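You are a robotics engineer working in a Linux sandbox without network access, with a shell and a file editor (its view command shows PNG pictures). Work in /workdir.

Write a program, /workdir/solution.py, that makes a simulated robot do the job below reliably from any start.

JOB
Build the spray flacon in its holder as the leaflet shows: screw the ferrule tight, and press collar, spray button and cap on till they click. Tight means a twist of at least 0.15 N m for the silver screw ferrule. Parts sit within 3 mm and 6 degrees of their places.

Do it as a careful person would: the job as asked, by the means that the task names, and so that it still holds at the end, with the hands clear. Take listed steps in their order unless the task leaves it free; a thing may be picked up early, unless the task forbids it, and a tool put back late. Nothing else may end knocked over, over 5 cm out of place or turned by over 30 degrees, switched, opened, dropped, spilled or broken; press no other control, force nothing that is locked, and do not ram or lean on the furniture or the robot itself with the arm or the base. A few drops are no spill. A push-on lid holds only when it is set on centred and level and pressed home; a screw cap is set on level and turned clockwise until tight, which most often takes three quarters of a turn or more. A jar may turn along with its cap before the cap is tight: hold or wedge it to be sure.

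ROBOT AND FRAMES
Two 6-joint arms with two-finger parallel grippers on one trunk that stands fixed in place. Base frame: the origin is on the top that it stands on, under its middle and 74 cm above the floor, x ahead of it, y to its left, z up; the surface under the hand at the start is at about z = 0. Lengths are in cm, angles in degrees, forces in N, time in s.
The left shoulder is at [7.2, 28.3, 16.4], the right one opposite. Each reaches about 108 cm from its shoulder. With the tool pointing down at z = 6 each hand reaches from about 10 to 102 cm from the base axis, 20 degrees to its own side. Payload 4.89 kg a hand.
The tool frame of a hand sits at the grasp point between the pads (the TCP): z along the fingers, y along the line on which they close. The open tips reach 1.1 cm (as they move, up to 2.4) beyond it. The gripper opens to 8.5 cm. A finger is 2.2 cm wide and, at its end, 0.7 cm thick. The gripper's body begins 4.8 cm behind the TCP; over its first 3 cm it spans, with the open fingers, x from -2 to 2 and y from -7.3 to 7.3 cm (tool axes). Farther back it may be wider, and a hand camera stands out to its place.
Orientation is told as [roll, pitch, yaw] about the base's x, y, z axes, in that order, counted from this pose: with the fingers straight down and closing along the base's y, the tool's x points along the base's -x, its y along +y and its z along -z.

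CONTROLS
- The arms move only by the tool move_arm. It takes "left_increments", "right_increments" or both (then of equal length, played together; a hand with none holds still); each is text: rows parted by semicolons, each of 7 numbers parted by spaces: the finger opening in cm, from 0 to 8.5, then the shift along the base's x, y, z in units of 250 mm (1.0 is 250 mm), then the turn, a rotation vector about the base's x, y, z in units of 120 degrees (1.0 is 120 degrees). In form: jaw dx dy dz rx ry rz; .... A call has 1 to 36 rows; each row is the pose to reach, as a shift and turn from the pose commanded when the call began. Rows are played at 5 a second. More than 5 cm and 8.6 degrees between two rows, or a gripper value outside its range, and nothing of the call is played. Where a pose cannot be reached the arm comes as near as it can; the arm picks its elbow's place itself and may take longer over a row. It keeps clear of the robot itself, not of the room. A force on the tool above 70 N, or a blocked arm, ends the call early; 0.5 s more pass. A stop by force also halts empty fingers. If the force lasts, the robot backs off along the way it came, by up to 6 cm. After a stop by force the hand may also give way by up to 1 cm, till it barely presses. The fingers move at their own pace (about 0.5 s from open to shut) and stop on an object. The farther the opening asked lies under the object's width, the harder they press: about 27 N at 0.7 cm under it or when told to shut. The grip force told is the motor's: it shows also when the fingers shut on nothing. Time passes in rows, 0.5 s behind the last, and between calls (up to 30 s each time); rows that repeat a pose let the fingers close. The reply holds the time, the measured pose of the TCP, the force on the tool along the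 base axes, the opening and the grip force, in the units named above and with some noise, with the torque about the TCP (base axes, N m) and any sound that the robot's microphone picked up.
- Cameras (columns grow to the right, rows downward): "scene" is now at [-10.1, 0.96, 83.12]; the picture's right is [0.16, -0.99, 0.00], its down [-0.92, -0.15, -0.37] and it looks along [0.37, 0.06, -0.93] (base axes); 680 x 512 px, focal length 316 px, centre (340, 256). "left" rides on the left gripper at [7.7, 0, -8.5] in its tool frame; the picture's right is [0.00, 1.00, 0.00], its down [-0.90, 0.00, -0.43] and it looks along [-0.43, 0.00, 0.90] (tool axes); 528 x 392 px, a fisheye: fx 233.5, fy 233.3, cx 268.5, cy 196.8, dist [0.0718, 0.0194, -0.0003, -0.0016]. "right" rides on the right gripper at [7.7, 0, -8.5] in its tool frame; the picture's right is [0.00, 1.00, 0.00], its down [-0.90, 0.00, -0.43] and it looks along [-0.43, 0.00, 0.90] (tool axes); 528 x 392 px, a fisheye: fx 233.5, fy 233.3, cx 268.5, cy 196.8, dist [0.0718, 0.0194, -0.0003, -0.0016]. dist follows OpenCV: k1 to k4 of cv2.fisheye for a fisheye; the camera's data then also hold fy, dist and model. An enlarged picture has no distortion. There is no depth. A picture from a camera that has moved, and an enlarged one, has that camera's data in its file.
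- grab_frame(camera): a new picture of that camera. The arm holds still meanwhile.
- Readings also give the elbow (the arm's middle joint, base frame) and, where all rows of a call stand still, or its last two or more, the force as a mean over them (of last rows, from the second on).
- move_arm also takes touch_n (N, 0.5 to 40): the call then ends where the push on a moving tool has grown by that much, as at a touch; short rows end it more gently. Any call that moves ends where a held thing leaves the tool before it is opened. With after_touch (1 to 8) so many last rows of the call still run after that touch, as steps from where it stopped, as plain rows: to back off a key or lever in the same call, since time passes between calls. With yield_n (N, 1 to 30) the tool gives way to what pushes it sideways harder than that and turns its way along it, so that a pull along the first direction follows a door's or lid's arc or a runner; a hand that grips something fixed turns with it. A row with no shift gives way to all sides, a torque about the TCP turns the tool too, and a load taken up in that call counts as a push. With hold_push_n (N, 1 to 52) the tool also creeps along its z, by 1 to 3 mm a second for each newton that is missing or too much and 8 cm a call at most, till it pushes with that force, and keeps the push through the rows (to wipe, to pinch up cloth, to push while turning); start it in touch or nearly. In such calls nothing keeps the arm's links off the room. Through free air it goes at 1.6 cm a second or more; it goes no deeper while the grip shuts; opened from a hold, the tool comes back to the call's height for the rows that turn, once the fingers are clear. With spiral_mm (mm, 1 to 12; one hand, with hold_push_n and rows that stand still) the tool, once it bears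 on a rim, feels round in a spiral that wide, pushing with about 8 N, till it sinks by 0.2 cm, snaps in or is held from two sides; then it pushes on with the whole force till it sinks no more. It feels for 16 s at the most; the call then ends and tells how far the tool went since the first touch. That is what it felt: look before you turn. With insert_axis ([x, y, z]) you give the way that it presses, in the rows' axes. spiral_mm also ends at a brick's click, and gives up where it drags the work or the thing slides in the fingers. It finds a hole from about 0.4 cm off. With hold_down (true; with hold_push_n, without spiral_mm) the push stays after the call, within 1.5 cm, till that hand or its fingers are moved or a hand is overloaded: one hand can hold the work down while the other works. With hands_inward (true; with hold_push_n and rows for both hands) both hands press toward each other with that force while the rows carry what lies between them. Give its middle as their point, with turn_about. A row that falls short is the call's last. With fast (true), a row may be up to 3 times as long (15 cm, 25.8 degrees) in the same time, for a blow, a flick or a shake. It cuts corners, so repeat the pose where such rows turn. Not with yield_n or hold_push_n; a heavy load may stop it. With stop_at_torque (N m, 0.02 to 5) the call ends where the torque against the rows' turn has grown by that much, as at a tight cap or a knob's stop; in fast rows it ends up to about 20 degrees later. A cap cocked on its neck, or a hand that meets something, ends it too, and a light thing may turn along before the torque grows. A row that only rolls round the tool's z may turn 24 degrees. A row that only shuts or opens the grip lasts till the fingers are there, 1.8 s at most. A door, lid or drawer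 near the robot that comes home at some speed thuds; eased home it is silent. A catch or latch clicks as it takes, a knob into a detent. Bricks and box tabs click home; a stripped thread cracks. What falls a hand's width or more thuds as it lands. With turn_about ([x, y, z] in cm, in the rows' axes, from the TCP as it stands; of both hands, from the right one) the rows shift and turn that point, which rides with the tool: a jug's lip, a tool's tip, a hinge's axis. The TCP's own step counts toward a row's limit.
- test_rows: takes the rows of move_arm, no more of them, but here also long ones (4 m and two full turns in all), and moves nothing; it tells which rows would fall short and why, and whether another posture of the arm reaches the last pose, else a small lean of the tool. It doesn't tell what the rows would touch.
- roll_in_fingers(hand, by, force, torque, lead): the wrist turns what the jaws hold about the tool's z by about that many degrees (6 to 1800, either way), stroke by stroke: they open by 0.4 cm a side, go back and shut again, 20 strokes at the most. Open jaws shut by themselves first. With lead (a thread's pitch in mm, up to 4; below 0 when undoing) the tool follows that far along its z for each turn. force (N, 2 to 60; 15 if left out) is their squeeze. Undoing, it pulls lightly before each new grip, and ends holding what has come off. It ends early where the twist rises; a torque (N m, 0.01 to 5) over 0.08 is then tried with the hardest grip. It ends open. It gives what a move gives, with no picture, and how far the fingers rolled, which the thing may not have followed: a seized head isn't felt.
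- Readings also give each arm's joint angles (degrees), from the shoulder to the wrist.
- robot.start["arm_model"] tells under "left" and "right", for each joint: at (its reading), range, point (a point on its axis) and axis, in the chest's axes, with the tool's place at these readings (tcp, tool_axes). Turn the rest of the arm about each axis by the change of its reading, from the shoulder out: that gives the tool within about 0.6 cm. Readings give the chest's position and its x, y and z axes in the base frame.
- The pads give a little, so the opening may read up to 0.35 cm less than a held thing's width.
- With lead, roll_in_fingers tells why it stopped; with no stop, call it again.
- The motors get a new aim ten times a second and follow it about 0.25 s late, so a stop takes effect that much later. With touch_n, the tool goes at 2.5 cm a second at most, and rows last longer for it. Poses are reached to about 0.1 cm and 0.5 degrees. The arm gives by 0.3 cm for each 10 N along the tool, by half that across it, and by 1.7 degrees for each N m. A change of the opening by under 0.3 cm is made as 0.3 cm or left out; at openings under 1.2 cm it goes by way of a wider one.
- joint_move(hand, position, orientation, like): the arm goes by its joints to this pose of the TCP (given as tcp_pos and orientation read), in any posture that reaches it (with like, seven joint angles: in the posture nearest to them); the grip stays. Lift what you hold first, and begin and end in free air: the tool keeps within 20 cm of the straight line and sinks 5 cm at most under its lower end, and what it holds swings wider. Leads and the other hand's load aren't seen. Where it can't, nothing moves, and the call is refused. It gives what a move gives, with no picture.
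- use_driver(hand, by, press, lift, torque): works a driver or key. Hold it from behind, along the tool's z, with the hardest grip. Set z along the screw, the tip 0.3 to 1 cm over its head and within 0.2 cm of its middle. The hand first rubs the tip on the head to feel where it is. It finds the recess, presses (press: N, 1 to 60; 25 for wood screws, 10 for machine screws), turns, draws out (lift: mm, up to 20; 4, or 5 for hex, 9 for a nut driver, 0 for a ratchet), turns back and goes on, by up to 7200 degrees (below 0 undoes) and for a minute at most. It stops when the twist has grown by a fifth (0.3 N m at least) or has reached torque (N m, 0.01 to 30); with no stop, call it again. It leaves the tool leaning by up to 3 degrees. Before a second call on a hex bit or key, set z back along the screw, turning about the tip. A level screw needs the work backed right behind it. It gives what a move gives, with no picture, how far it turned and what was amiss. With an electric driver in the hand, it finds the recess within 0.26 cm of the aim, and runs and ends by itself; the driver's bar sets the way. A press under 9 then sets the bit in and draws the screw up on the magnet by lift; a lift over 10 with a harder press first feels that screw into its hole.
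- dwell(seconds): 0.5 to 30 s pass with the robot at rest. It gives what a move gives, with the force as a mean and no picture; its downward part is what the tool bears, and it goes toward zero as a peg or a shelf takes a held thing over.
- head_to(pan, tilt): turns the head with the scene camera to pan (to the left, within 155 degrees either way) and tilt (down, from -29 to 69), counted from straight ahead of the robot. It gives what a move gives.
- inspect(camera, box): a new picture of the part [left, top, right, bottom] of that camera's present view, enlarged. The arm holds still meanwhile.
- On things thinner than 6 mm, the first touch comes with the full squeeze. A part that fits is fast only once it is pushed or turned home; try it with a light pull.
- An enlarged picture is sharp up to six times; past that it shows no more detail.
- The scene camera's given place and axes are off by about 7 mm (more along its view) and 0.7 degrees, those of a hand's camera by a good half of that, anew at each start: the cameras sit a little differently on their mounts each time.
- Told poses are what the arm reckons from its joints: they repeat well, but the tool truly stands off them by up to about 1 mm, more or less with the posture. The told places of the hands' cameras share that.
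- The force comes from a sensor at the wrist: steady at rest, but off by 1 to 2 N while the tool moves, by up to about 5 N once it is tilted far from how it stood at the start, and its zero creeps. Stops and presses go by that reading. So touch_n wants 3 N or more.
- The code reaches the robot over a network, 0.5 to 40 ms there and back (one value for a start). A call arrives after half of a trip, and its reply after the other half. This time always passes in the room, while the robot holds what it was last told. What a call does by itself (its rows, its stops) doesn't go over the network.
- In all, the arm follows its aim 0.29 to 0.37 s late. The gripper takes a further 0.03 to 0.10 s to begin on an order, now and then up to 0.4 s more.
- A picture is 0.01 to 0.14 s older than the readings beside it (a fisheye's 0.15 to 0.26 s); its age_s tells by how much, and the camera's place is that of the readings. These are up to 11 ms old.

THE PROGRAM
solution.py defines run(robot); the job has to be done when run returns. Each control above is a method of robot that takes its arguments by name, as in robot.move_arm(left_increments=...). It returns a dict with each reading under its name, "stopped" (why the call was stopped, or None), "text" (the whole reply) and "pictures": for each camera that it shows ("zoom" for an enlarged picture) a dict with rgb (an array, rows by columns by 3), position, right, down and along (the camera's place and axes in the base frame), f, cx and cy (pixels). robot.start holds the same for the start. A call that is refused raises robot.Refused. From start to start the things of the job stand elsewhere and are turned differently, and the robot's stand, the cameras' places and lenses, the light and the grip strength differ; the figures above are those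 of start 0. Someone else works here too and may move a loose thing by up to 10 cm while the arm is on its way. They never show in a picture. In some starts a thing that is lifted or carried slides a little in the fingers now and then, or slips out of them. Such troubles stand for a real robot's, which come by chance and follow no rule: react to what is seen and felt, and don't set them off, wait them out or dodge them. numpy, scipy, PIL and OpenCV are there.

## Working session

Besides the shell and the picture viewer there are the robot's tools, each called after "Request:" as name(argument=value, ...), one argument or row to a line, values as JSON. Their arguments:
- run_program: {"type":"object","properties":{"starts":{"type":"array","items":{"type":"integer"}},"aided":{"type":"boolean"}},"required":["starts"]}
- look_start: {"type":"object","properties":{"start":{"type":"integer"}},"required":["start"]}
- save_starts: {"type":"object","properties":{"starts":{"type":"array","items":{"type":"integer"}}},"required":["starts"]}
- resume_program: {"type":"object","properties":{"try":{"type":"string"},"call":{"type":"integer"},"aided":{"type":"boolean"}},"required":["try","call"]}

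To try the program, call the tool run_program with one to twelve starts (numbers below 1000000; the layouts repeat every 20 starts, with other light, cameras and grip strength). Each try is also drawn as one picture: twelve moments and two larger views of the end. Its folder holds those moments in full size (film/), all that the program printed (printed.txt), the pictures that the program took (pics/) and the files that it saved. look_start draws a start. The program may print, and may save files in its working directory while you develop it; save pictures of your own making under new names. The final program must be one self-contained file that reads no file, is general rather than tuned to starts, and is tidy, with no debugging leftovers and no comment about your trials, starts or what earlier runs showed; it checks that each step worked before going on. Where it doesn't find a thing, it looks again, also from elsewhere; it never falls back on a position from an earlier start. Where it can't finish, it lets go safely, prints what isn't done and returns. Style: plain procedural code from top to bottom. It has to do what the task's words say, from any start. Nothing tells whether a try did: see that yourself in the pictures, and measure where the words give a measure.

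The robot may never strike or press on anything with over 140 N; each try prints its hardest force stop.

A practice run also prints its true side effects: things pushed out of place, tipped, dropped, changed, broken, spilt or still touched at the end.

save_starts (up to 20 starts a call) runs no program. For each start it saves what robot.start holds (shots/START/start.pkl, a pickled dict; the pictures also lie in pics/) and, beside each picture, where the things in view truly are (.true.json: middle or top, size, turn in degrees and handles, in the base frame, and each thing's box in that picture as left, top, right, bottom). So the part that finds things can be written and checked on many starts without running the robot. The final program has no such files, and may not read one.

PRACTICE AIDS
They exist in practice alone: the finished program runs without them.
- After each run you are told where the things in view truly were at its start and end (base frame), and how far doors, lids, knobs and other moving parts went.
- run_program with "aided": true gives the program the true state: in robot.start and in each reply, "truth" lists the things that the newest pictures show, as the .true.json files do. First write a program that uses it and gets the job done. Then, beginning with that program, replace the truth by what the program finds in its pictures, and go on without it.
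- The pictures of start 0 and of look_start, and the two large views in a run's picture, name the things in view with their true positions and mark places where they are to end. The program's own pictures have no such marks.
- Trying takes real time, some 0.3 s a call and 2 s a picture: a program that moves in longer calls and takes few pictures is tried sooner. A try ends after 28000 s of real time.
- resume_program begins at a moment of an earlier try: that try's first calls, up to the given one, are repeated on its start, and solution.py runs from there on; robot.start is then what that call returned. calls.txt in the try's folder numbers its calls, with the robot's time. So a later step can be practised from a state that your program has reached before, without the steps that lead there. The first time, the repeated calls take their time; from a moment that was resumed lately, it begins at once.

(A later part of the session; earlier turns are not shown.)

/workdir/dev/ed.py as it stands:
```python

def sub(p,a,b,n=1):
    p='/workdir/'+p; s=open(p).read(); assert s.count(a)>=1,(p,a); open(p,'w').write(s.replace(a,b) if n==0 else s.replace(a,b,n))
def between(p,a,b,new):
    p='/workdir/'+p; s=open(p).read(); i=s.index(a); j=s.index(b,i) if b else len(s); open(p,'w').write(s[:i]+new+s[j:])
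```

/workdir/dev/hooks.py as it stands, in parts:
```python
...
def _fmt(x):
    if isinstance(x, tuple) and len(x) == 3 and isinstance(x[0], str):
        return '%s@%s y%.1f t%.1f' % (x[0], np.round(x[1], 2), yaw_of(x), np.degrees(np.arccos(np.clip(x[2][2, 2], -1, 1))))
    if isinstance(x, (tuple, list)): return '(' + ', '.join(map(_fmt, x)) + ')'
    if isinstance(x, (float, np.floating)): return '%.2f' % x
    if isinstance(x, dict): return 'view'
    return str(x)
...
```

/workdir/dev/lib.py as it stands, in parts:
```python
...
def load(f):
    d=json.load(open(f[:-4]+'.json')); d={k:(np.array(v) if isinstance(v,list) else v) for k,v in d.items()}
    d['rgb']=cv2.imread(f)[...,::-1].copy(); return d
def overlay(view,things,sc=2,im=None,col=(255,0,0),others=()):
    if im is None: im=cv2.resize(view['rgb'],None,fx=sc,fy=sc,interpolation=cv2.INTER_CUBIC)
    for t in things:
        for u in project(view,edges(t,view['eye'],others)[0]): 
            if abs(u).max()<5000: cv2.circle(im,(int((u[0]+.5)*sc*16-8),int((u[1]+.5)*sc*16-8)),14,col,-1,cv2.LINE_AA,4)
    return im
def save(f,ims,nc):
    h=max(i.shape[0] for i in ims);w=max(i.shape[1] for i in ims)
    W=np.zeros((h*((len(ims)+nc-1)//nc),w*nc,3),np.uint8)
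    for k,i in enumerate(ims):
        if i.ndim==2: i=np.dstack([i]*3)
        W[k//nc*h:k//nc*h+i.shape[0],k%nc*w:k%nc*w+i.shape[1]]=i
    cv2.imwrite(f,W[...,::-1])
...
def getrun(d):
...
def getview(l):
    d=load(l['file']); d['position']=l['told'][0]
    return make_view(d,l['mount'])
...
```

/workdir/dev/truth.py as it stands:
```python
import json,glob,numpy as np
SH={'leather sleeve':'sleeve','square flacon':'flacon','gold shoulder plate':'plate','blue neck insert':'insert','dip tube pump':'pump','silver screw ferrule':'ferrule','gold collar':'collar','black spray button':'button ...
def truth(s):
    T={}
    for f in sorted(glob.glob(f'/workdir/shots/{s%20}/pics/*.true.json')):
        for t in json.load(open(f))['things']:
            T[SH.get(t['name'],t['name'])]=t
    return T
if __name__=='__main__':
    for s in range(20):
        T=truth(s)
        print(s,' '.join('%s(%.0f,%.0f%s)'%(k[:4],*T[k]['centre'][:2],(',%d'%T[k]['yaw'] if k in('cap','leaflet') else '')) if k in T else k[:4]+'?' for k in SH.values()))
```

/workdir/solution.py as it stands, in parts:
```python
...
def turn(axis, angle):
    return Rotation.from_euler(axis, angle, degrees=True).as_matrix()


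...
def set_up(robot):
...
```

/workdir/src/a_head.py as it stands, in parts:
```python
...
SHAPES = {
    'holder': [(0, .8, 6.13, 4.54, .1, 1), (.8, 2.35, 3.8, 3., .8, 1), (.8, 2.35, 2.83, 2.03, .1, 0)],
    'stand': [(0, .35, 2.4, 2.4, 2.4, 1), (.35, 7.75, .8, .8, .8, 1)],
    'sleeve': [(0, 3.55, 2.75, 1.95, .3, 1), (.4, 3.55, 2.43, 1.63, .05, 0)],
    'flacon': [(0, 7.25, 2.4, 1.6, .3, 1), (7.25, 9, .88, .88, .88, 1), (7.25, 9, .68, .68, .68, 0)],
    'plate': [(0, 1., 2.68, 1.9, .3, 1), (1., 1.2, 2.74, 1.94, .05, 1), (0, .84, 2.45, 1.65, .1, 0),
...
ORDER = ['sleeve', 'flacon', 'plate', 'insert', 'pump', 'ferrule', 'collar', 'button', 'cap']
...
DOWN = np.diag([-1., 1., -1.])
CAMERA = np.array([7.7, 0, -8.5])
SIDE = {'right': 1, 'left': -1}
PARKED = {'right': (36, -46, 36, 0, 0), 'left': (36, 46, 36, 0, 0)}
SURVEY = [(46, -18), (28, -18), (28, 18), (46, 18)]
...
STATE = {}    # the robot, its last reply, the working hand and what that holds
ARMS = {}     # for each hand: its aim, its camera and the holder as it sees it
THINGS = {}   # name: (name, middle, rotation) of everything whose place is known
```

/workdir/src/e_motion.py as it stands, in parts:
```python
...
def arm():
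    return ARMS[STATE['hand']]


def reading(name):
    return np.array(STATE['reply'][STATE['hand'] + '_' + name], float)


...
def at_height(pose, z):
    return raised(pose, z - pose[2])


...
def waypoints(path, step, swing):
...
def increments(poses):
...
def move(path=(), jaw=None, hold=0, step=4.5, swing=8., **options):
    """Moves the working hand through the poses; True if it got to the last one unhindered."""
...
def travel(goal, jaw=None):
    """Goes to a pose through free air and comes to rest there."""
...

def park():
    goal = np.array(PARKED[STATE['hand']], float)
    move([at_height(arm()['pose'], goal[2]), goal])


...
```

Request:
run_program(
  starts=[41,42,43,44],
  aided=true,
)

```text
start 41: the program crashed; ended at 106 s after 55 calls; force stops 1, the hardest at 74 N; side effects: fl sleeve is still touched; picture: runs/016_start41/film.png
truly, at the start (base frame, cm): leather sleeve middle [46.1, 37.5, 1.8], turned 71.0 degrees; square flacon middle [21.5, -1.4, 4.5], turned -118.0 degrees; gold shoulder plate middle [29.3, 29.9, 0.6], turned -38.0 degrees; blue neck insert middle [12.9, 29.8, 0.8], turned 120.0 degrees; dip tube pump middle [42.0, 20.5, 5.8], turned -90.0 degrees; silver screw ferrule middle [29.2, -19.9, 1.3], turned -104.0 degrees; gold collar middle [30.3, -4.9, 1.6], turned -10.0 degrees; black spray button middle [27.1, 21.9, 0.7], turned -46.0 degrees; walnut cap middle [35.7, -17.3, 1.9], turned 81.0 degrees; flacon leaflet middle [56.7, 6.8, 13.3], turned -95.0 degrees; red hose coupling middle [37.9, 48.5, 0.8], turned -90.0 degrees; red hose coupling middle [37.9, 58.5, 0.8], turned -90.0 degrees; blue hose coupling middle [37.9, 66.5, 0.8], turned -90.0 degrees
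truly, at the end (base frame, cm): leather sleeve middle [33.0, 6.4, 2.6], turned 90.0 degrees; square flacon middle [21.5, -1.4, 4.5], turned -118.0 degrees; gold shoulder plate middle [29.3, 29.9, 0.6], turned -38.0 degrees; blue neck insert middle [12.9, 29.8, 0.8], turned 120.0 degrees; dip tube pump middle [42.0, 20.5, 5.8], turned -90.0 degrees; silver screw ferrule middle [29.2, -19.9, 1.3], turned -104.0 degrees; gold collar middle [30.3, -4.9, 1.6], turned -10.0 degrees; black spray button middle [27.1, 21.9, 0.7], turned -46.0 degrees; walnut cap middle [35.7, -17.3, 1.9], turned 81.0 degrees; flacon leaflet middle [56.7, 6.8, 13.3], turned -95.0 degrees; red hose coupling middle [37.9, 48.5, 0.8], turned -90.0 degrees
 real 192 cpu 24
Traceback (most recent call last):
  File "solution.py", line 1355, in run
    try: _run(Spy())
         ~~~~^^^^^^^
  File "solution.py", line 1278, in run
    mount(name)
    ~~~~~^^^^^^
  File "solution.py", line 1244, in mount
    if put_on(name):
       ~~~~~~^^^^^^
  File "solution.py", line 1305, in g
    r = f(*a, **k)
  File "solution.py", line 1199, in put_on
    if not find_seat(name, yaw, bias):
           ~~~~~~~~~^^^^^^^^^^^^^^^^^
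  File "solution.py", line 1306, in g
    _say(name, _fmt(a) if args else '', '->', _fmt(r))
               ~~~~^^^
  File "solution.py", line 1297, in _fmt
    return '%s@%s y%.1f t%.1f' % (x[0], np.round(x[1], 2), yaw_of(x), np.degrees(np.arccos(np.clip(x[2][2, 2], -1, 1))))
                                                           ~~~~~~^^^
  File "solution.py", line 665, in yaw_of
    x, y, _ = rotation[:, 0] if abs(rotation[2, 2]) > .7 else -rotation[:, 2]
                                    ~~~~~~~~^^^^^^
IndexError: too many indices for array: array is 1-dimensional, but 2 were indexed

start 42: the program crashed; ended at 78 s after 46 calls; force stops 0; side effects: fl sleeve is still touched; picture: runs/016_start42/film.png
truly, at the start (base frame, cm): leather sleeve middle [22.4, 23.4, 1.8], turned 126.0 degrees; square flacon middle [28.1, 10.6, 4.5], turned 49.0 degrees; gold shoulder plate middle [19.3, 7.3, 0.6], turned 154.0 degrees; blue neck insert middle [27.4, -19.0, 0.8], turned -167.0 degrees; dip tube pump middle [37.0, 10.5, 5.8], turned -90.0 degrees; silver screw ferrule middle [32.4, -19.0, 1.3], turned 159.0 degrees; gold collar middle [8.6, -1.1, 1.6], turned 166.0 degrees; black spray button middle [18.1, -29.3, 0.7], turned -22.0 degrees; walnut cap middle [28.8, -40.6, 1.9], turned 44.0 degrees; flacon leaflet middle [49.9, -14.2, 13.3], turned -85.0 degrees; red hose coupling middle [32.9, 38.5, 0.8], turned -90.0 degrees
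truly, at the end (base frame, cm): leather sleeve middle [28.0, -3.5, 2.6], turned 90.0 degrees; square flacon middle [28.1, 10.6, 4.5], turned 49.0 degrees; gold shoulder plate middle [19.3, 7.3, 0.6], turned 154.0 degrees; blue neck insert middle [27.4, -19.0, 0.8], turned -167.0 degrees; dip tube pump middle [37.0, 10.5, 5.8], turned -90.0 degrees; silver screw ferrule middle [32.4, -19.0, 1.3], turned 159.0 degrees; gold collar middle [8.6, -1.1, 1.6], turned 166.0 degrees; black spray button middle [18.1, -29.3, 0.7], turned -22.0 degrees; walnut cap middle [28.8, -40.6, 1.9], turned 44.0 degrees; flacon leaflet middle [49.9, -14.2, 13.3], turned -85.0 degrees; red hose coupling middle [32.9, 38.5, 0.8], turned -90.0 degrees
 real 151 cpu 15
Traceback (most recent call last):
  File "solution.py", line 1355, in run
    try: _run(Spy())
         ~~~~^^^^^^^
  File "solution.py", line 1278, in run
    mount(name)
    ~~~~~^^^^^^
  File "solution.py", line 1244, in mount
    if put_on(name):
       ~~~~~~^^^^^^
  File "solution.py", line 1305, in g
    r = f(*a, **k)
  File "solution.py", line 1199, in put_on
    if not find_seat(name, yaw, bias):
           ~~~~~~~~~^^^^^^^^^^^^^^^^^
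  File "solution.py", line 1306, in g
    _say(name, _fmt(a) if args else '', '->', _fmt(r))
               ~~~~^^^
  File "solution.py", line 1297, in _fmt
    return '%s@%s y%.1f t%.1f' % (x[0], np.round(x[1], 2), yaw_of(x), np.degrees(np.arccos(np.clip(x[2][2, 2], -1, 1))))
                                                           ~~~~~~^^^
  File "solution.py", line 665, in yaw_of
    x, y, _ = rotation[:, 0] if abs(rotation[2, 2]) > .7 else -rotation[:, 2]
                                    ~~~~~~~~^^^^^^
IndexError: too many indices for array: array is 1-dimensional, but 2 were indexed

start 43: the program crashed; ended at 75 s after 38 calls; force stops 0; side effects: fl sleeve is still touched; picture: runs/016_start43/film.png
truly, at the start (base frame, cm): leather sleeve middle [46.9, 22.2, 1.8], turned -5.0 degrees; square flacon middle [24.5, 23.1, 4.5], turned 104.0 degrees; gold shoulder plate middle [4.2, 9.9, 0.6], turned -57.0 degrees; blue neck insert middle [37.5, 12.8, 0.8], turned -28.0 degrees; dip tube pump middle [37.0, 20.5, 5.8], turned -90.0 degrees; silver screw ferrule middle [14.7, -6.1, 1.3], turned 178.0 degrees; gold collar middle [15.4, -13.1, 1.6], turned 135.0 degrees; black spray button middle [30.8, -24.4, 0.7], turned 131.0 degrees; walnut cap middle [16.5, 6.8, 1.9], turned -53.0 degrees; flacon leaflet middle [53.9, -6.6, 13.3], turned -88.0 degrees; red hose coupling middle [32.9, 48.5, 0.8], turned -90.0 degrees; red hose coupling middle [32.9, 58.5, 0.8], turned -90.0 degrees; blue hose coupling middle [32.9, 66.5, 0.8], turned -90.0 degrees
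truly, at the end (base frame, cm): leather sleeve middle [28.0, 6.4, 2.6], turned -90.0 degrees; square flacon middle [24.5, 23.1, 4.5], turned 104.0 degrees; gold shoulder plate middle [4.2, 9.9, 0.6], turned -57.0 degrees; blue neck insert middle [37.5, 12.8, 0.8], turned -28.0 degrees; dip tube pump middle [37.0, 20.5, 5.8], turned -90.0 degrees; silver screw ferrule middle [14.7, -6.1, 1.3], turned 178.0 degrees; gold collar middle [15.4, -13.1, 1.6], turned 135.0 degrees; black spray button middle [30.8, -24.4, 0.7], turned 131.0 degrees; walnut cap middle [16.5, 6.8, 1.9], turned -53.0 degrees; flacon leaflet middle [53.9, -6.6, 13.3], turned -88.0 degrees; red hose coupling middle [32.9, 48.5, 0.8], turned -90.0 degrees
 real 138 cpu 14
Traceback (most recent call last):
  File "solution.py", line 1355, in run
    try: _run(Spy())
         ~~~~^^^^^^^
  File "solution.py", line 1278, in run
    mount(name)
    ~~~~~^^^^^^
  File "solution.py", line 1244, in mount
    if put_on(name):
       ~~~~~~^^^^^^
  File "solution.py", line 1305, in g
    r = f(*a, **k)
  File "solution.py", line 1199, in put_on
    if not find_seat(name, yaw, bias):
           ~~~~~~~~~^^^^^^^^^^^^^^^^^
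  File "solution.py", line 1306, in g
    _say(name, _fmt(a) if args else '', '->', _fmt(r))
               ~~~~^^^
  File "solution.py", line 1297, in _fmt
    return '%s@%s y%.1f t%.1f' % (x[0], np.round(x[1], 2), yaw_of(x), np.degrees(np.arccos(np.clip(x[2][2, 2], -1, 1))))
                                                           ~~~~~~^^^
  File "solution.py", line 665, in yaw_of
    x, y, _ = rotation[:, 0] if abs(rotation[2, 2]) > .7 else -rotation[:, 2]
                                    ~~~~~~~~^^^^^^
IndexError: too many indices for array: array is 1-dimensional, but 2 were indexed

start 44: the program crashed; ended at 53 s after 29 calls; force stops 0; side effects: fl sleeve is still touched; picture: runs/016_start44/film.png
truly, at the start (base frame, cm): leather sleeve middle [20.0, 8.9, 1.8], turned -102.0 degrees; square flacon middle [22.9, -12.3, 4.5], turned 140.0 degrees; gold shoulder plate middle [39.5, -9.0, 0.6], turned -41.0 degrees; blue neck insert middle [28.8, -24.1, 0.8], turned -94.0 degrees; dip tube pump middle [37.0, 10.5, 5.8], turned -90.0 degrees; silver screw ferrule middle [12.0, -25.2, 1.3], turned -57.0 degrees; gold collar middle [14.7, -1.5, 1.6], turned -168.0 degrees; black spray button middle [31.6, 7.8, 0.7], turned 41.0 degrees; walnut cap middle [35.9, -22.7, 1.9], turned -80.0 degrees; flacon leaflet middle [54.8, -13.6, 13.3], turned -92.0 degrees; red hose coupling middle [32.9, 38.5, 0.8], turned -90.0 degrees
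truly, at the end (base frame, cm): leather sleeve middle [28.0, -3.5, 2.6], turned -90.0 degrees; square flacon middle [22.9, -12.3, 4.5], turned 140.0 degrees; gold shoulder plate middle [39.5, -9.0, 0.6], turned -41.0 degrees; blue neck insert middle [28.8, -24.1, 0.8], turned -94.0 degrees; dip tube pump middle [37.0, 10.5, 5.8], turned -90.0 degrees; silver screw ferrule middle [12.0, -25.2, 1.3], turned -57.0 degrees; gold collar middle [14.7, -1.5, 1.6], turned -168.0 degrees; black spray button middle [31.6, 7.8, 0.7], turned 41.0 degrees; walnut cap middle [35.9, -22.7, 1.9], turned -80.0 degrees; flacon leaflet middle [54.8, -13.6, 13.3], turned -92.0 degrees; red hose coupling middle [32.9, 48.5, 0.8], turned -90.0 degrees; red hose coupling middle [32.9, 38.5, 0.8], turned -90.0 degrees; blue hose coupling middle [32.9, 56.5, 0.8], turned -90.0 degrees
 real 109 cpu 13
Traceback (most recent call last):
  File "solution.py", line 1355, in run
    try: _run(Spy())
         ~~~~^^^^^^^
  File "solution.py", line 1278, in run
    mount(name)
    ~~~~~^^^^^^
  File "solution.py", line 1244, in mount
    if put_on(name):
       ~~~~~~^^^^^^
  File "solution.py", line 1305, in g
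    r = f(*a, **k)
  File "solution.py", line 1199, in put_on
    if not find_seat(name, yaw, bias):
           ~~~~~~~~~^^^^^^^^^^^^^^^^^
  File "solution.py", line 1306, in g
    _say(name, _fmt(a) if args else '', '->', _fmt(r))
               ~~~~^^^
  File "solution.py", line 1297, in _fmt
    return '%s@%s y%.1f t%.1f' % (x[0], np.round(x[1], 2), yaw_of(x), np.degrees(np.arccos(np.clip(x[2][2, 2], -1, 1))))
                                                           ~~~~~~^^^
  File "solution.py", line 665, in yaw_of
    x, y, _ = rotation[:, 0] if abs(rotation[2, 2]) > .7 else -rotation[:, 2]
                                    ~~~~~~~~^^^^^^
IndexError: too many indices for array: array is 1-dimensional, but 2 were indexed
```

```bash
cd /workdir && sed -i "s/isinstance(x\[0\], str):/isinstance(x[0], str) and np.ndim(x[2]) == 2:/" dev/hooks.py && cut -c1-250 runs/016_start41/trace.txt | grep -v "look #" | sed -n 1,60p
```

```text
   1.9    mv l [36. 46. 36.  0.  0.] {}  [36.0, 45.94, 36.01] [-0.1, -0.3, -0.1] F [-0.3, 0.1, 0.0] T 0.0 w 8.52 0.1 
   3.1    mv r [63.26 -9.8  36.    0.    0.  ] {}  [63.21, -9.8, 36.01] [0.0, -0.1, 0.0] F [0.6, 0.1, -0.6] T -0.03 w 8.52 0.0 
   5.1    mv r [ 46. -18.  36.   0.   0.] {}  [45.98, -17.97, 36.02] [0.0, 0.0, 0.0] F [0.2, 0.1, -0.5] T 0.0 w 8.52 0.0 
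   7.0    mv r [ 28. -18.  36.   0.   0.] {}  [28.02, -18.03, 35.96] [0.0, 0.0, 0.0] F [0.5, -0.2, -0.5] T -0.01 w 8.52 0.1 
   9.7    mv r [28. 18. 36.  0.  0.] {}  [27.96, 17.99, 35.96] [0.0, 0.0, 0.0] F [-0.1, -1.1, -0.5] T -0.02 w 8.52 0.0 
  11.5    mv r [46. 18. 36.  0.  0.] {}  [45.98, 17.94, 36.02] [0.0, 0.0, 0.0] F [-0.1, -0.3, -0.2] T 0.0 w 8.52 0.0 
  11.5 best_sighting ((view, view, view, view), holder) -> holder@[32.72  6.94  1.18] y89.8 t0.0
  17.0    mv r [30.72  1.94 15.   -0.    0.  ] {}  [30.74, 1.92, 15.0] [0.0, 0.0, 0.0] F [-0.1, 0.1, 0.2] T 0.0 w 8.52 0.1 
  18.7    mv r [30.72 11.94 15.    0.    0.  ] {}  [30.73, 12.01, 15.0] [0.0, 0.0, 0.0] F [0.0, -0.2, -0.4] T 0.0 w 8.52 0.1 
  22.1    mv r [32.72  6.94 15.   90.    0.  ] {}  [32.72, 6.97, 14.99] [0.2, -0.1, 89.9] F [0.0, 0.1, -0.6] T -0.01 w 8.52 0.1 
  27.8    mv r [ 32.72   6.94  15.   -90.     0.  ] {}  [32.71, 6.96, 15.0] [0.0, 0.0, -90.0] F [0.2, 0.3, 0.2] T -0.01 w 8.52 0.0 
  27.8 calibrated right [ 0.04  0.03  0.22 -0.11 -0.38 -0.36] holder@[32.95  6.53  1.18] y89.9 t0.0
  27.8 best_sighting ((view, view, view, view), sleeve) -> sleeve@[46.1  37.69  1.78] y71.3 t0.0
  27.8 best_sighting ((view, view, view, view), cap) -> cap@[ 35.67 -17.42   1.95] y81.0 t90.0
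  27.8 best_sighting ((view, view, view, view), plate) -> plate@[29.27 30.06  0.6 ] y141.6 t0.0
  27.8 best_sighting ((view, view, view, view), collar) -> collar@[30.28 -4.78  1.55] y0.0 t0.0
  27.8 best_sighting ((view, view, view, view), insert) -> None
  38.0    mv r [54. 30. 32.  0.  0.] {} STOP [51.3, 27.1, 31.94] [0.3, -0.1, -11.1] F [0.4, -0.4, -0.4] T 0.01 w 8.52 0.1 ['right hand out of reach, approached as far as the arm can: row 15 (row 15: joint 3 at its end (1 is at the shoulder); short by
  38.0 best_sighting ((view), insert) -> None
  40.1    mv r [36. 34. 32.  0.  0.] {} STOP [36.94, 33.49, 31.96] [1.3, 3.1, -3.1] F [25.0, -14.8, -2.8] T -1.43 w 8.48 0.1 
  40.1 best_sighting ((view), insert) -> None
  41.7    mv r [22. 24. 32.  0.  0.] {} STOP [35.13, 31.99, 31.78] [-2.0, 6.0, -6.4] F [0.5, 0.3, 0.0] T 0.0 w 8.52 0.0 ['stops so far: 1, the hardest at 74 N', 'stopped in row 4 (right hand): the force on the tool passed its limit at 74 N (the readi
  41.7 best_sighting ((view), insert) -> None
  44.9    mv r [20.  0. 32.  0.  0.] {}  [20.12, 0.07, 32.04] [-0.1, -1.2, 0.7] F [-0.1, 0.4, -0.4] T -0.02 w 8.52 0.2 ['stops so far: 1, the hardest at 74 N']
  44.9 best_sighting ((view), insert) -> None
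  46.8    mv r [38.  0. 32.  0.  0.] {}  [38.02, -0.05, 32.01] [0.2, -0.1, 0.3] F [-0.1, 0.4, -0.3] T -0.01 w 8.52 0.0 ['stops so far: 1, the hardest at 74 N']
  46.8 best_sighting ((view), insert) -> None
  48.8    mv r [56.  0. 32.  0.  0.] {}  [56.04, 0.03, 31.96] [0.2, -0.1, 0.3] F [-0.5, -0.1, -0.5] T 0.0 w 8.52 0.1 ['stops so far: 1, the hardest at 74 N']
  48.8 best_sighting ((view), insert) -> None
  51.4    mv r [ 54. -30.  32.   0.   0.] {}  [54.03, -30.01, 32.04] [-0.1, 0.2, -0.2] F [0.5, 0.1, -0.1] T 0.0 w 8.52 0.1 ['stops so far: 1, the hardest at 74 N']
  51.4 best_sighting ((view), insert) -> None
  53.5    mv r [ 36. -36.  32.   0.   0.] {}  [35.98, -35.93, 31.95] [-0.1, 0.2, -0.2] F [0.2, 0.3, -0.2] T 0.01 w 8.52 0.1 ['stops so far: 1, the hardest at 74 N']
  53.5 best_sighting ((view), insert) -> None
  55.7    mv r [ 22. -24.  32.   0.   0.] {}  [21.99, -24.05, 32.01] [0.0, -0.2, 0.3] F [0.3, 0.2, -0.2] T -0.01 w 8.52 0.1 ['stops so far: 1, the hardest at 74 N']
  55.7 best_sighting ((view), insert) -> None
  55.7 best_sighting ((view, view, view, view, view, view, view, view, view, view, view, view, view), stand) -> stand@[42.02 20.44  3.88] y0.0 t0.0
  55.7 best_sighting ((view, view, view, view, view, view, view, view, view, view, view, view, view), flacon) -> flacon@[21.49 -1.24  4.5 ] y62.3 t0.0
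  55.7 best_sighting ((view, view, view, view, view, view, view, view, view, view, view, view, view), ferrule) -> ferrule@[ 29.16 -19.86   1.3 ] y0.0 t0.0
  55.7 best_sighting ((view, view, view, view, view, view, view, view, view, view, view, view, view), button) -> button@[27.07 21.99  0.66] y0.0 t0.0
  70.5    mv r [ 36. -46.  36.   0.   0.] {}  [36.0, -46.03, 36.02] [0.3, -0.1, 0.3] F [0.7, 0.3, -0.2] T -0.01 w 8.52 0.0 ['stops so far: 1, the hardest at 74 N']
  74.5    mv l [30.95  1.53 15.   -0.    0.  ] {} STOP [29.67, 0.82, 14.69] [0.0, -1.8, -6.1] F [-0.8, 0.4, 0.3] T 0.0 w 8.52 0.1 ['stops so far: 1, the hardest at 74 N']
  76.4    mv l [30.95 11.53 15.   -0.    0.  ] {}  [30.94, 11.49, 14.96] [0.0, 0.1, 0.0] F [-0.7, -0.2, 0.5] T 0.0 w 8.52 0.0 ['stops so far: 1, the hardest at 74 N']
  79.9    mv l [32.95  6.53 15.   90.    0.  ] {}  [32.92, 6.61, 15.07] [0.1, 0.1, 90.1] F [-0.5, 0.3, -0.2] T 0.0 w 8.52 0.2 ['stops so far: 1, the hardest at 74 N']
  85.6    mv l [ 32.95   6.53  15.   -90.     0.  ] {}  [32.91, 6.54, 14.98] [0.1, -0.4, -89.6] F [-0.2, 0.6, 0.3] T 0.0 w 8.52 0.0 ['stops so far: 1, the hardest at 74 N']
  85.6 calibrated left [ 0.2  -0.01  0.36 -0.08 -0.17 -0.29] holder@[32.97  6.47  1.18] y89.8 t0.0
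  85.6 choose_grasp (sleeve@[46.1  37.69  1.78] y71.3 t0.0) -> ([46.1  37.69  4.14 71.31  0.  ], 3.90)
  91.8    mv l [46.1  37.69  9.05 71.31  0.  ] {}  [46.1, 37.66, 9.05] [-0.2, 0.0, 71.3] F [-0.2, -0.2, 0.2] T 0.01 w 5.32 0.1 ['stops so far: 1, the hardest at 74 N']
  91.8    refine sight 0.74 sleeve@[46.13 37.59  1.78] y70.7 t0.0 d [0.03 0.01 0.  ]
  91.8 sight (view, sleeve) -> sleeve@[46.13 37.59  1.78] y70.7 t0.0
  93.3    mv l [46.13 37.59  6.39 70.72  0.  ] {}  [46.16, 37.56, 6.41] [-0.2, 0.0, 70.8] F [-1.0, 0.1, 0.3] T 0.0 w 5.32 0.1 ['stops so far: 1, the hardest at 74 N']
  94.9    mv l [46.13 37.59  4.14 70.72  0.  ] {'touch_n': 6}  [46.16, 37.57, 4.12] [-0.2, 0.0, 70.8] F [-0.4, -0.2, 0.0] T 0.01 w 5.32 0.1 ['stops so far: 1, the hardest at 74 N']
  96.8    mv l  {'jaw': 0}  [46.15, 37.56, 4.14] [-0.2, 0.0, 70.8] F [-0.4, -0.2, 0.3] T 0.0 w 3.88 41.6 ['stops so far: 1, the hardest at 74 N']
  97.6    mv l [46.13 37.59  5.64 70.72  0.  ] {}  [46.15, 37.57, 5.65] [-0.2, 0.0, 70.8] F [-0.5, -0.3, -0.3] T -0.02 w 3.88 41.6 ['stops so far: 1, the hardest at 74 N']
  97.6 pick_up (sleeve) -> True
 101.4    mv l [32.97  6.44  7.99 89.91  0.  ] {}  [32.98, 6.47, 7.96] [0.2, -0.1, 89.9] F [-0.6, -0.1, -0.4] T 0.0 w 3.88 41.2 ['stops so far: 1, the hardest at 74 N']
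 101.4    refine measure_in_hand 0.52 sleeve@[32.93  6.5   5.64] y89.8 t0.4 d [-0.04  0.    0.05]
 101.4    refine measure_in_hand 0.42 sleeve@[32.99  6.5   5.54] y89.7 t0.4 d [ 0.02 -0.    0.2 ]
 101.4    refine measure_in_hand 0.20 sleeve@[33.03  6.5   5.15] y89.0 t0.4 d [ 0.06 -0.    0.06]
 101.4    refine measure_in_hand 0.09 sleeve@[32.96  6.5   4.9 ] y90.6 t0.4 d [-0.01  0.    0.06]
 101.4    refine measure_in_hand 0.07 sleeve@[32.99  6.5   4.61] y89.6 t0.4 d [ 0.02 -0.    0.01]
```

View /workdir/runs/016_start41/film.png

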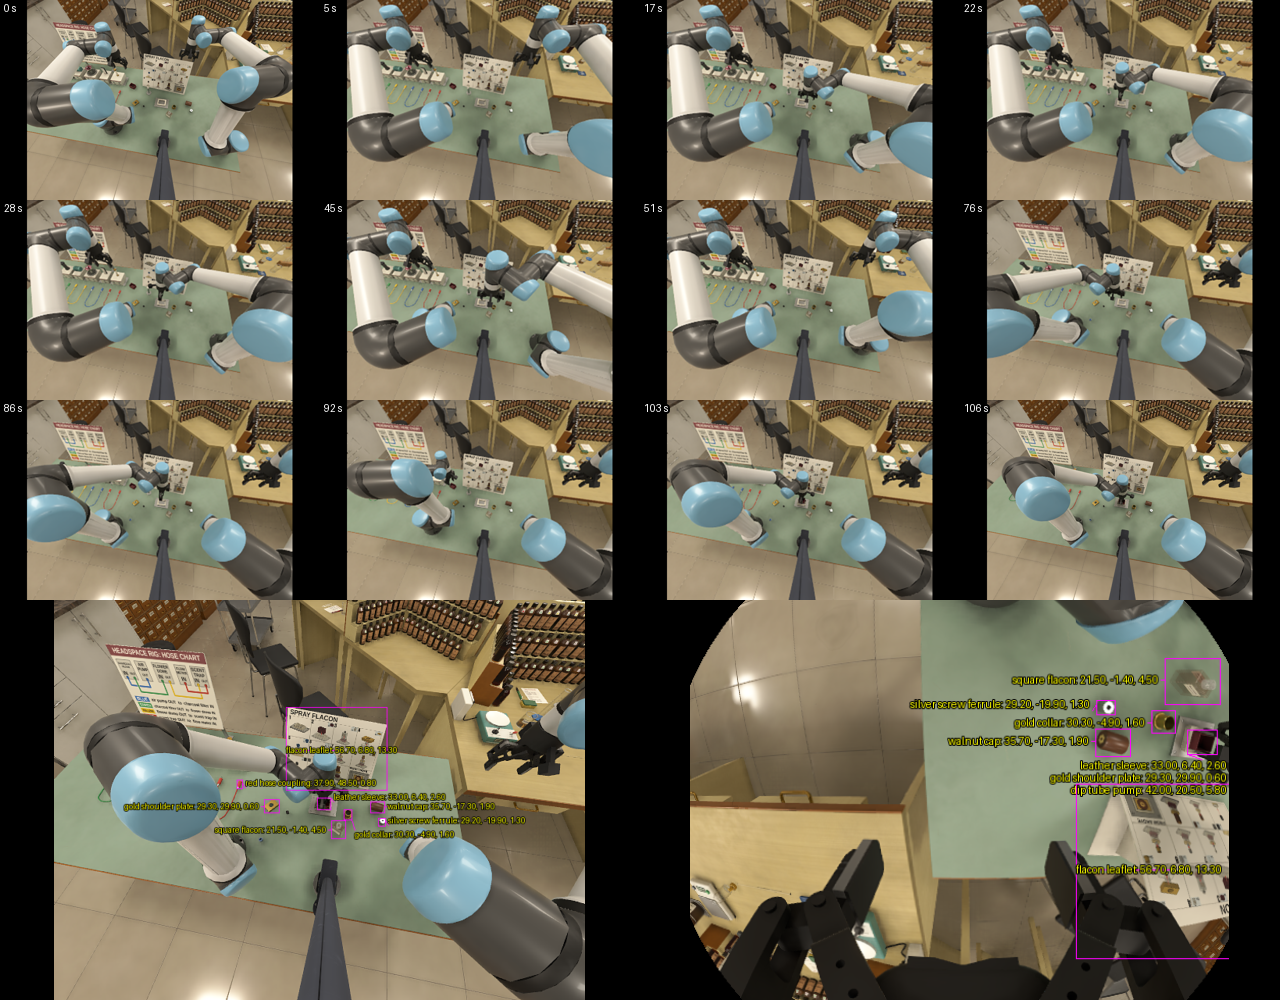

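```bash
cd /workdir && sed -n 28,40p runs/016_start41/calls.txt | cut -c1-300; grep -n "STOP" runs/016_start4[234]/trace.txt | cut -c1-420; python - <<'E'
exec(open('/workdir/dev/lib.py').read())
import pickle
for s in range(20):
    T=truth(s); st=pickle.load(open(f'shots/{s}/start.pkl','rb'))
    B={h:np.add(st['arm_model'][h]['point'][0],st['chest position'])[:2] for h in('left','right')}; B['pole']=np.array([0,0.])
    out=[]
    for n in ORDER:
        if n in T:
            for h,b in B.items():
                d=np.linalg.norm(T[n]['centre'][:2]-b)
                if d<(25 if h!='pole' else 13): out.append('%s %s %.0f (%.0f,%.0f)'%(n,h[0],d,*T[n]['centre'][:2]))
        else: out.append(n+'?')
    print(s,B['left'],B['right'],st['left_tcp_pos'],st['right_tcp_pos'],'; '.join(out))
print(st['arm_model']['left'])
E
```

```text
28 46.9 s inspect
29 48.8 s move_arm
30 48.8 s inspect
31 51.4 s move_arm
32 51.4 s inspect
33 53.5 s move_arm
34 53.6 s inspect
35 55.7 s move_arm
36 55.7 s inspect
37 70.5 s move_arm
38 70.5 s test_rows
39 74.5 s move_arm
40 76.4 s move_arm
runs/016_start42/trace.txt:68:  78.5    mv l [ 28.07  -3.53   4.36 -89.78   0.  ] {'touch_n': 5} STOP [28.06, -3.59, 5.0] [0.1, 0.1, -89.7] F [0.1, -0.1, 0.4] T -0.01 w 3.87 44.7 ['stopped in row 13 (left hand): TOUCH; ']
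runs/016_start43/trace.txt:60:  74.6    mv l [ 27.93   6.53   4.28 -90.03   0.  ] {'touch_n': 5} STOP [27.91, 6.48, 4.95] [0.2, 0.0, -90.1] F [0.4, 0.2, 1.0] T -0.01 w 3.88 38.9 ['stopped in row 13 (left hand): TOUCH; ']
runs/016_start44/trace.txt:50:  53.3    mv r [ 27.98  -3.43   4.3  -89.91   0.  ] {'touch_n': 5} STOP [28.03, -3.42, 4.96] [0.0, 0.1, -90.0] F [0.0, -0.8, 1.0] T 0.03 w 3.88 37.3 ['stopped in row 13 (right hand): TOUCH; ']
0 [ 6.01 42.  ] [  6.01 -42.  ] [60.83, 33.2, 30.47] [53.08, -18.05, 30.95] 
1 [ 5.99 42.01] [  5.99 -41.99] [52.05, 41.52, 31.44] [38.79, 0.54, 34.51] insert l 14 (13,30)
2 [ 5.99 42.01] [  5.99 -41.99] [51.26, 22.82, 25.08] [49.79, -25.84, 24.85] sleeve l 25 (22,23); collar p 9 (9,-1); button r 18 (18,-29); cap r 23 (29,-41)
3 [ 6.   42.01] [  6.   -41.99] [52.83, 52.58, 29.0] [56.05, -2.42, 32.9] plate p 11 (4,10)
4 [ 6.   41.98] [  6.   -42.02] [51.93, 21.46, 30.54] [53.15, -29.08, 29.51] ferrule r 18 (12,-25)
5 [ 6.   41.99] [  6.   -42.01] [54.07, 15.04, 28.97] [65.71, -44.09, 30.64] sleeve l 21 (10,22); collar r 24 (10,-18); cap r 15 (17,-31)
6 [ 6.02 42.01] [  6.02 -41.99] [46.92, 30.72, 31.66] [53.29, -17.48, 31.55] 
7 [ 5.99 42.01] [  5.99 -41.99] [61.17, 42.8, 26.35] [55.47, -8.44, 31.36] 
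8 [ 6.01 42.01] [  6.01 -41.99] [41.29, 49.7, 26.08] [38.52, 5.16, 29.91] sleeve l 17 (11,26)
9 [ 5.99 42.01] [  5.99 -41.99] [55.76, -5.7, 30.69] [42.76, -45.52, 33.8] plate p 11 (11,-1); ferrule p 11 (6,-9); collar r 21 (4,-21); cap r 22 (18,-23)
10 [ 6.01 42.01] [  6.01 -41.99] [61.98, 37.84, 28.01] [55.45, -8.23, 30.11] 
11 [ 5.99 42.01] [  5.99 -41.99] [67.67, 32.75, 26.2] [54.52, -13.34, 30.79] 
12 [ 6.01 42.  ] [  6.01 -42.  ] [52.19, 37.86, 24.2] [55.44, -8.66, 27.21] insert l 24 (15,19)
13 [ 6.01 41.99] [  6.01 -42.01] [55.84, 5.65, 27.93] [39.26, -45.39, 28.56] plate p 11 (10,-2); button r 21 (25,-34); cap r 20 (26,-41)
14 [ 5.99 41.99] [  5.99 -42.01] [52.54, 38.27, 31.59] [62.49, -6.22, 24.52] 
15 [ 6.   41.99] [  6.   -42.01] [54.63, 12.81, 31.13] [46.72, -38.76, 34.55] 
16 [ 6.02 42.01] [  6.02 -41.99] [62.01, 19.69, 31.34] [47.62, -29.62, 32.42] 
17 [ 5.99 42.  ] [  5.99 -42.  ] [47.32, 3.78, 29.92] [59.0, -41.71, 33.64] flacon l 19 (20,28); plate p 10 (9,-5)
18 [ 6.   41.99] [  6.   -42.01] [61.41, 34.63, 32.78] [56.19, -24.77, 26.15] 
19 [ 6.   42.01] [  6.   -41.99] [53.6, 31.9, 31.09] [55.72, -6.65, 26.29] sleeve l 20 (22,30); cap r 23 (11,-19)
{'at': [-4.01, -3.04, 0.0, 98.22, 95.17, 89.99, -4.03], 'range': [[-170.0, 170.0], [-95.0, 112.0], [0.0, 0.0], [2.0, 164.0], [-66.0, 273.0], [-170.0, 170.0], [-175.0, 175.0]], 'point': [[6.0, 42.0, 0.0], [6.96, 28.23, 0.0], [6.96, 28.23, 0.0], [3.8, 41.14, 42.44], [42.74, 43.87, 38.91], [43.63, 31.2, 38.91], [53.6, 31.9, 28.9]], 'axis': [[0.0, 0.0, -1.0], [-0.0698, 0.9976, 0.0], [0.0, 0.0, 0.0], [-0.0698, 0.9976, 0.0], [0.0698, -0.9976, 0.0], [0.9976, 0.0698, -0.0002], [0.0002, 0.0003, 1.0]], 'slides': [False, False, False, False, False, False, False], 'tcp': [53.6, 31.89, 14.7], 'tool_axes': [[-1.0, 0.0004, 0.0002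], [0.0004, 1.0, -0.0003], [-0.0002, -0.0003, -1.0]]}
```

```bash
cd /workdir && python - <<'E'
exec(open('/workdir/dev/lib.py').read())
ims=[]
SHAPES['pole']=[(0,1,5,5,5,1),(1,30,2,2,2,1)]; SHAPES['base']=[(0,22,7.5,7.5,7.5,1)]
for d,i in (('016_start42',1),('016_start42',2),('016_start41',2)):
    l=getrun(d)[i]; v=getview(l)
    ims.append(overlay(v,[('pole',np.array([0,0,15.]),np.eye(3)),('base',np.array([6,42,11.]),np.eye(3)),('base',np.array([6,-42,11.]),np.eye(3))],1))
save('pics/m.png',ims,3)
E
```

```text
(no output)
```

View /workdir/pics/m.png

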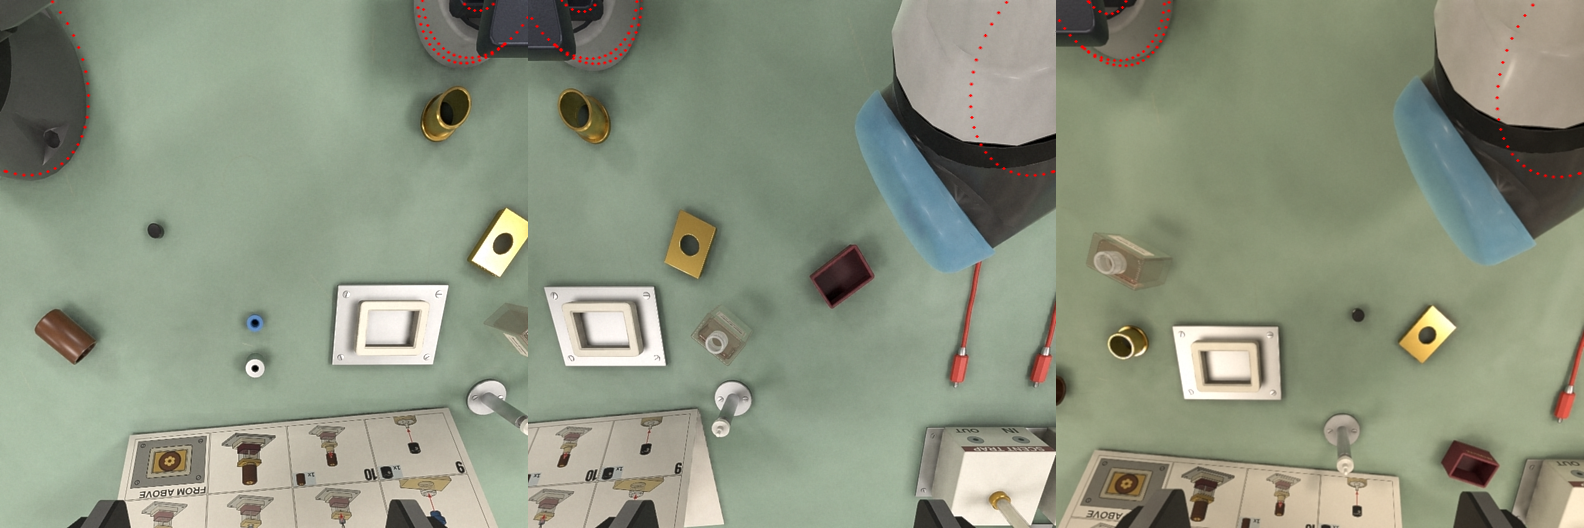

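```bash
cd /workdir && python - <<'E'
exec(open('dev/ed.py').read())
sub('src/a_head.py',"PARKED = {'right': (36, -46, 36, 0, 0), 'left': (36, 46, 36, 0, 0)}","PARKING = [(20, 34), (50, 32), (80, 32), (110, 38), (135, 50)]")
between('src/e_motion.py','def park():',None,'''def parking_path():
    """The arc on which the working arm swings outwards and back, out of the other's way."""
    side = SIDE[STATE['hand']]
    return [np.r_[arm()['base'] + (turn('z', -side * angle) @ [reach, SHOULDER * side, 0])[:2], 40, -side * angle, 0]
            for angle, reach in PARKING]


def park():
    if not move([at_height(arm()['pose'], 40)] + parking_path()):
        raise RuntimeError('the %s arm cannot get out of the way' % STATE['hand'])


def switch_to(hand):
    if hand != STATE['hand']:
        park()
        THINGS['holder'] = ARMS[hand].get('holder', THINGS['holder'])
        STATE['hand'] = hand
        move(parking_path()[::-1])
''')
sub('src/e_motion.py','13.3','SHOULDER',0)
sub('src/a_head.py',"CAMERA =","SHOULDER = 13.3\nCAMERA =")
E
cat > dev/x1.py <<'E'
def run(robot):
    np.set_printoptions(suppress=True, precision=2, linewidth=200)
    set_up(robot)
    print(STATE['reply']['text'])
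    robot.grab_frame(camera='scene')
    for pose in ([30,-22,18,135,-30],[10,-24,18,100,-45],[32,0,14,170,-45]):
        print(travel(pose), reading('tcp_pos')); robot.grab_frame(camera='right')
    travel([20,0,25,170,0]); arm()['jaw']=4.4
    for x in (11,10,8.6):
      for yaw in (180,160,135,90,0,-45,-90):
        for pitch in (0,-15,15):
            p=np.array([x,-1.1,2.8,yaw,pitch]); poses=waypoints([at_height(p,25),p],12,30)
            print(x,yaw,pitch,robot.test_rows(**increments(poses))['text'][:150].replace('\n',' '))
    THINGS['holder']=0
    switch_to('left'); print(STATE['reply']['text']); robot.grab_frame(camera='scene')
E
cat src/*.py dev/x1.py > solution.py
```

```text
(no output)
```

Request:
run_program(
  starts=[42],
  aided=true,
)

```text
start 42: the program ran to its end; ended at 37 s after 77 calls; force stops 0; side effects: none; picture: runs/017_start42/film.png
truly, at the start (base frame, cm): leather sleeve middle [22.4, 23.4, 1.8], turned 126.0 degrees; square flacon middle [28.1, 10.6, 4.5], turned 49.0 degrees; gold shoulder plate middle [19.3, 7.3, 0.6], turned 154.0 degrees; blue neck insert middle [27.4, -19.0, 0.8], turned -167.0 degrees; dip tube pump middle [37.0, 10.5, 5.8], turned -90.0 degrees; silver screw ferrule middle [32.4, -19.0, 1.3], turned 159.0 degrees; gold collar middle [8.6, -1.1, 1.6], turned 166.0 degrees; black spray button middle [18.1, -29.3, 0.7], turned -22.0 degrees; walnut cap middle [28.8, -40.6, 1.9], turned 44.0 degrees; flacon leaflet middle [49.9, -14.2, 13.3], turned -85.0 degrees; red hose coupling middle [32.9, 38.5, 0.8], turned -90.0 degrees
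truly, at the end (base frame, cm): leather sleeve middle [22.4, 23.4, 1.8], turned 126.0 degrees; square flacon middle [28.1, 10.6, 4.5], turned 49.0 degrees; gold shoulder plate middle [19.3, 7.3, 0.6], turned 154.0 degrees; blue neck insert middle [27.4, -19.0, 0.8], turned -167.0 degrees; dip tube pump middle [37.0, 10.5, 5.8], turned -90.0 degrees; silver screw ferrule middle [32.4, -19.0, 1.3], turned 159.0 degrees; gold collar middle [8.6, -1.1, 1.6], turned 166.0 degrees; black spray button middle [18.1, -29.3, 0.7], turned -22.0 degrees; walnut cap middle [28.8, -40.6, 1.9], turned 44.0 degrees; red hose coupling middle [32.9, 38.5, 0.8], turned -90.0 degrees; red hose coupling middle [32.9, 48.5, 0.8], turned -90.0 degrees; blue hose coupling middle [32.9, 56.5, 0.8], turned -90.0 degrees
dy; short by 7.1 cm and 0.0 degrees; no clear posture reaches the last pos
8.6 90 -15 right hand would fall short: row 5 (row 5: the arm would meet the robot's body; short by 6.9 cm and 0.0 degrees; no clear posture reaches the last pos
8.6 90 15 right hand would fall short: row 5 (row 5: the arm would meet the robot's body; short by 7.2 cm and 0.0 degrees; no clear posture reaches the last pos
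8.6 0 0 right hand would fall short: row 8 (row 8: the arm would meet the robot's body; short by 9.4 cm and 0.0 degrees; no clear posture reaches the last pos
8.6 0 -15 right hand would fall short: row 7, 8 (row 7: the arm would meet the robot's body; short by 11.1 cm and 0.0 degrees; no clear posture reaches the last
8.6 0 15 every row is in reach
8.6 -45 0 right hand would fall short: row 7, 8, 9, 10 (row 7: joint 6 at its end (1 is at the shoulder); short by 0.3 cm and 101.0 degrees; another posture of 
8.6 -45 -15 right hand would fall short: row 7, 8, 9, 10 (row 7: joint 6 at its end (1 is at the shoulder); short by 0.3 cm and 97.0 degrees; no clear posture rea
8.6 -45 15 right hand would fall short: row 7, 8, 9, 10 (row 7: joint 6 at its end (1 is at the shoulder); short by 0.3 cm and 104.0 degrees; another posture of 
8.6 -90 0 right hand would fall short: row 7, 8, 9, 10, 11 (row 7: joint 6 at its end (1 is at the shoulder); short by 0.2 cm and 88.0 degrees; no clear posture
8.6 -90 -15 right hand would fall short: row 7, 8, 9, 10, 11 (row 7: joint 6 at its end (1 is at the shoulder); short by 0.2 cm and 85.0 degrees; no clear posture
8.6 -90 15 right hand would fall short: row 7, 8, 9, 10, 11 (row 7: joint 6 at its end (1 is at the shoulder); short by 0.3 cm and 91.0 degrees; no clear posture
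t: 37.0
left_tcp_pos: [42.45, 41.1, 39.98]
left_orientation: [0.1, -0.1, 20.1]
left_wrist_force: [-0.7, 0.5, -0.1]
left_torque: [-0.09, -0.09, -0.02]
left_grip_width: 8.52
left_grip_force: 0.1
left_joint angles: [-20.1, -20.0, 0.0, 98.5, 78.6, 90.1, -0.1]
left_elbow: [-7.4, 36.3, 56.31]
right_tcp_pos: [-19.94, -86.79, 39.96]
right_orientation: [0.1, -0.1, -135.0]
right_wrist_force: [-0.2, 0.1, 0.3]
right_torque: [0.0, -0.02, 0.01]
right_grip_width: 4.44
right_grip_force: 0.0
right_joint angles: [-135.1, 1.5, 0.0, 80.8, 82.3, 89.9, -0.2]
right_elbow: [5.72, -43.31, 58.91]
left joints allow a turn about the tool's z of: [170.0, -170.0]
chest position: [0.01, -0.0, 16.39]
chest axes: [[1.0, -0.0001, 0.0], [0.0001, 1.0, 0.0], [0.0, 0.0, 1.0]]
head pan, tilt: [-14.7, 68.1]
```

```bash
cd /workdir && grep -E "^(11|10|8.6|True|False) " runs/017_start42/printed.txt | sed 's/right hand would fall short//; s/the arm would meet the robot.s body/BODY/; s/(1 is at the shoulder)//' | cut -c1-75 | grep -v "joint 6"; python - <<'E'
exec(open('/workdir/dev/lib.py').read())
F=sorted(glob.glob('runs/017_start42/pics/*.png')); print([f[-14:] for f in F])
save('pics/m.png',[cv2.resize(cv2.imread(f)[...,::-1],(680,512)) for f in F[-5:-1]],2)
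E
```

```text
True [ 29.94 -22.01  18.06]
False [ 22.47 -22.72  17.9 ]
True [31.92 -0.01 14.04]
11 180 0 every row is in reach
11 180 -15 every row is in reach
11 180 15 every row is in reach
11 160 0 every row is in reach
11 160 -15 every row is in reach
11 160 15 every row is in reach
11 135 0 every row is in reach
11 135 -15 every row is in reach
11 135 15 every row is in reach
11 90 0 every row is in reach
11 90 -15 every row is in reach
11 90 15 : row 5 (row 5: BODY; short by 1.5 cm and 0.0 degrees; no clear po
11 0 0 every row is in reach
11 0 -15 : row 7, 8 (row 7: BODY; short by 1.1 cm and 0.0 degrees; no clear
11 0 15 every row is in reach
10 180 0 every row is in reach
10 180 -15 every row is in reach
10 180 15 every row is in reach
10 160 0 every row is in reach
10 160 -15 every row is in reach
10 160 15 every row is in reach
10 135 0 every row is in reach
10 135 -15 every row is in reach
10 135 15 every row is in reach
10 90 0 : row 5 (row 5: BODY; short by 3.4 cm and 0.0 degrees; no clear pos
10 90 -15 : row 5 (row 5: BODY; short by 3.2 cm and 0.0 degrees; no clear p
10 90 15 : row 5 (row 5: BODY; short by 3.7 cm and 0.0 degrees; no clear po
10 0 0 : row 8 (row 8: BODY; short by 3.5 cm and 0.0 degrees; no clear post
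10 0 -15 : row 7, 8 (row 7: BODY; short by 5.2 cm and 0.0 degrees; no clear
10 0 15 every row is in reach
8.6 180 0 every row is in reach
8.6 180 -15 every row is in reach
8.6 180 15 : row 3 (row 3: BODY; short by 3.5 cm and 0.0 degrees; no clear 
8.6 160 0 every row is in reach
8.6 160 -15 every row is in reach
8.6 160 15 : row 3 (row 3: BODY; short by 3.7 cm and 0.0 degrees; no clear 
8.6 135 0 every row is in reach
8.6 135 -15 every row is in reach
8.6 135 15 : row 4 (row 4: BODY; short by 0.6 cm and 0.0 degrees; no clear 
8.6 90 0 : row 5 (row 5: BODY; short by 7.1 cm and 0.0 degrees; no clear po
8.6 90 -15 : row 5 (row 5: BODY; short by 6.9 cm and 0.0 degrees; no clear 
8.6 90 15 : row 5 (row 5: BODY; short by 7.2 cm and 0.0 degrees; no clear p
8.6 0 0 : row 8 (row 8: BODY; short by 9.4 cm and 0.0 degrees; no clear pos
8.6 0 -15 : row 7, 8 (row 7: BODY; short by 11.1 cm and 0.0 degrees; no cle
8.6 0 15 every row is in reach
['s/000_left.png', '/000_right.png', '/000_scene.png', '/004_scene.png', '/007_right.png', '/009_right.png', '/011_right.png', '/082_scene.png']
```

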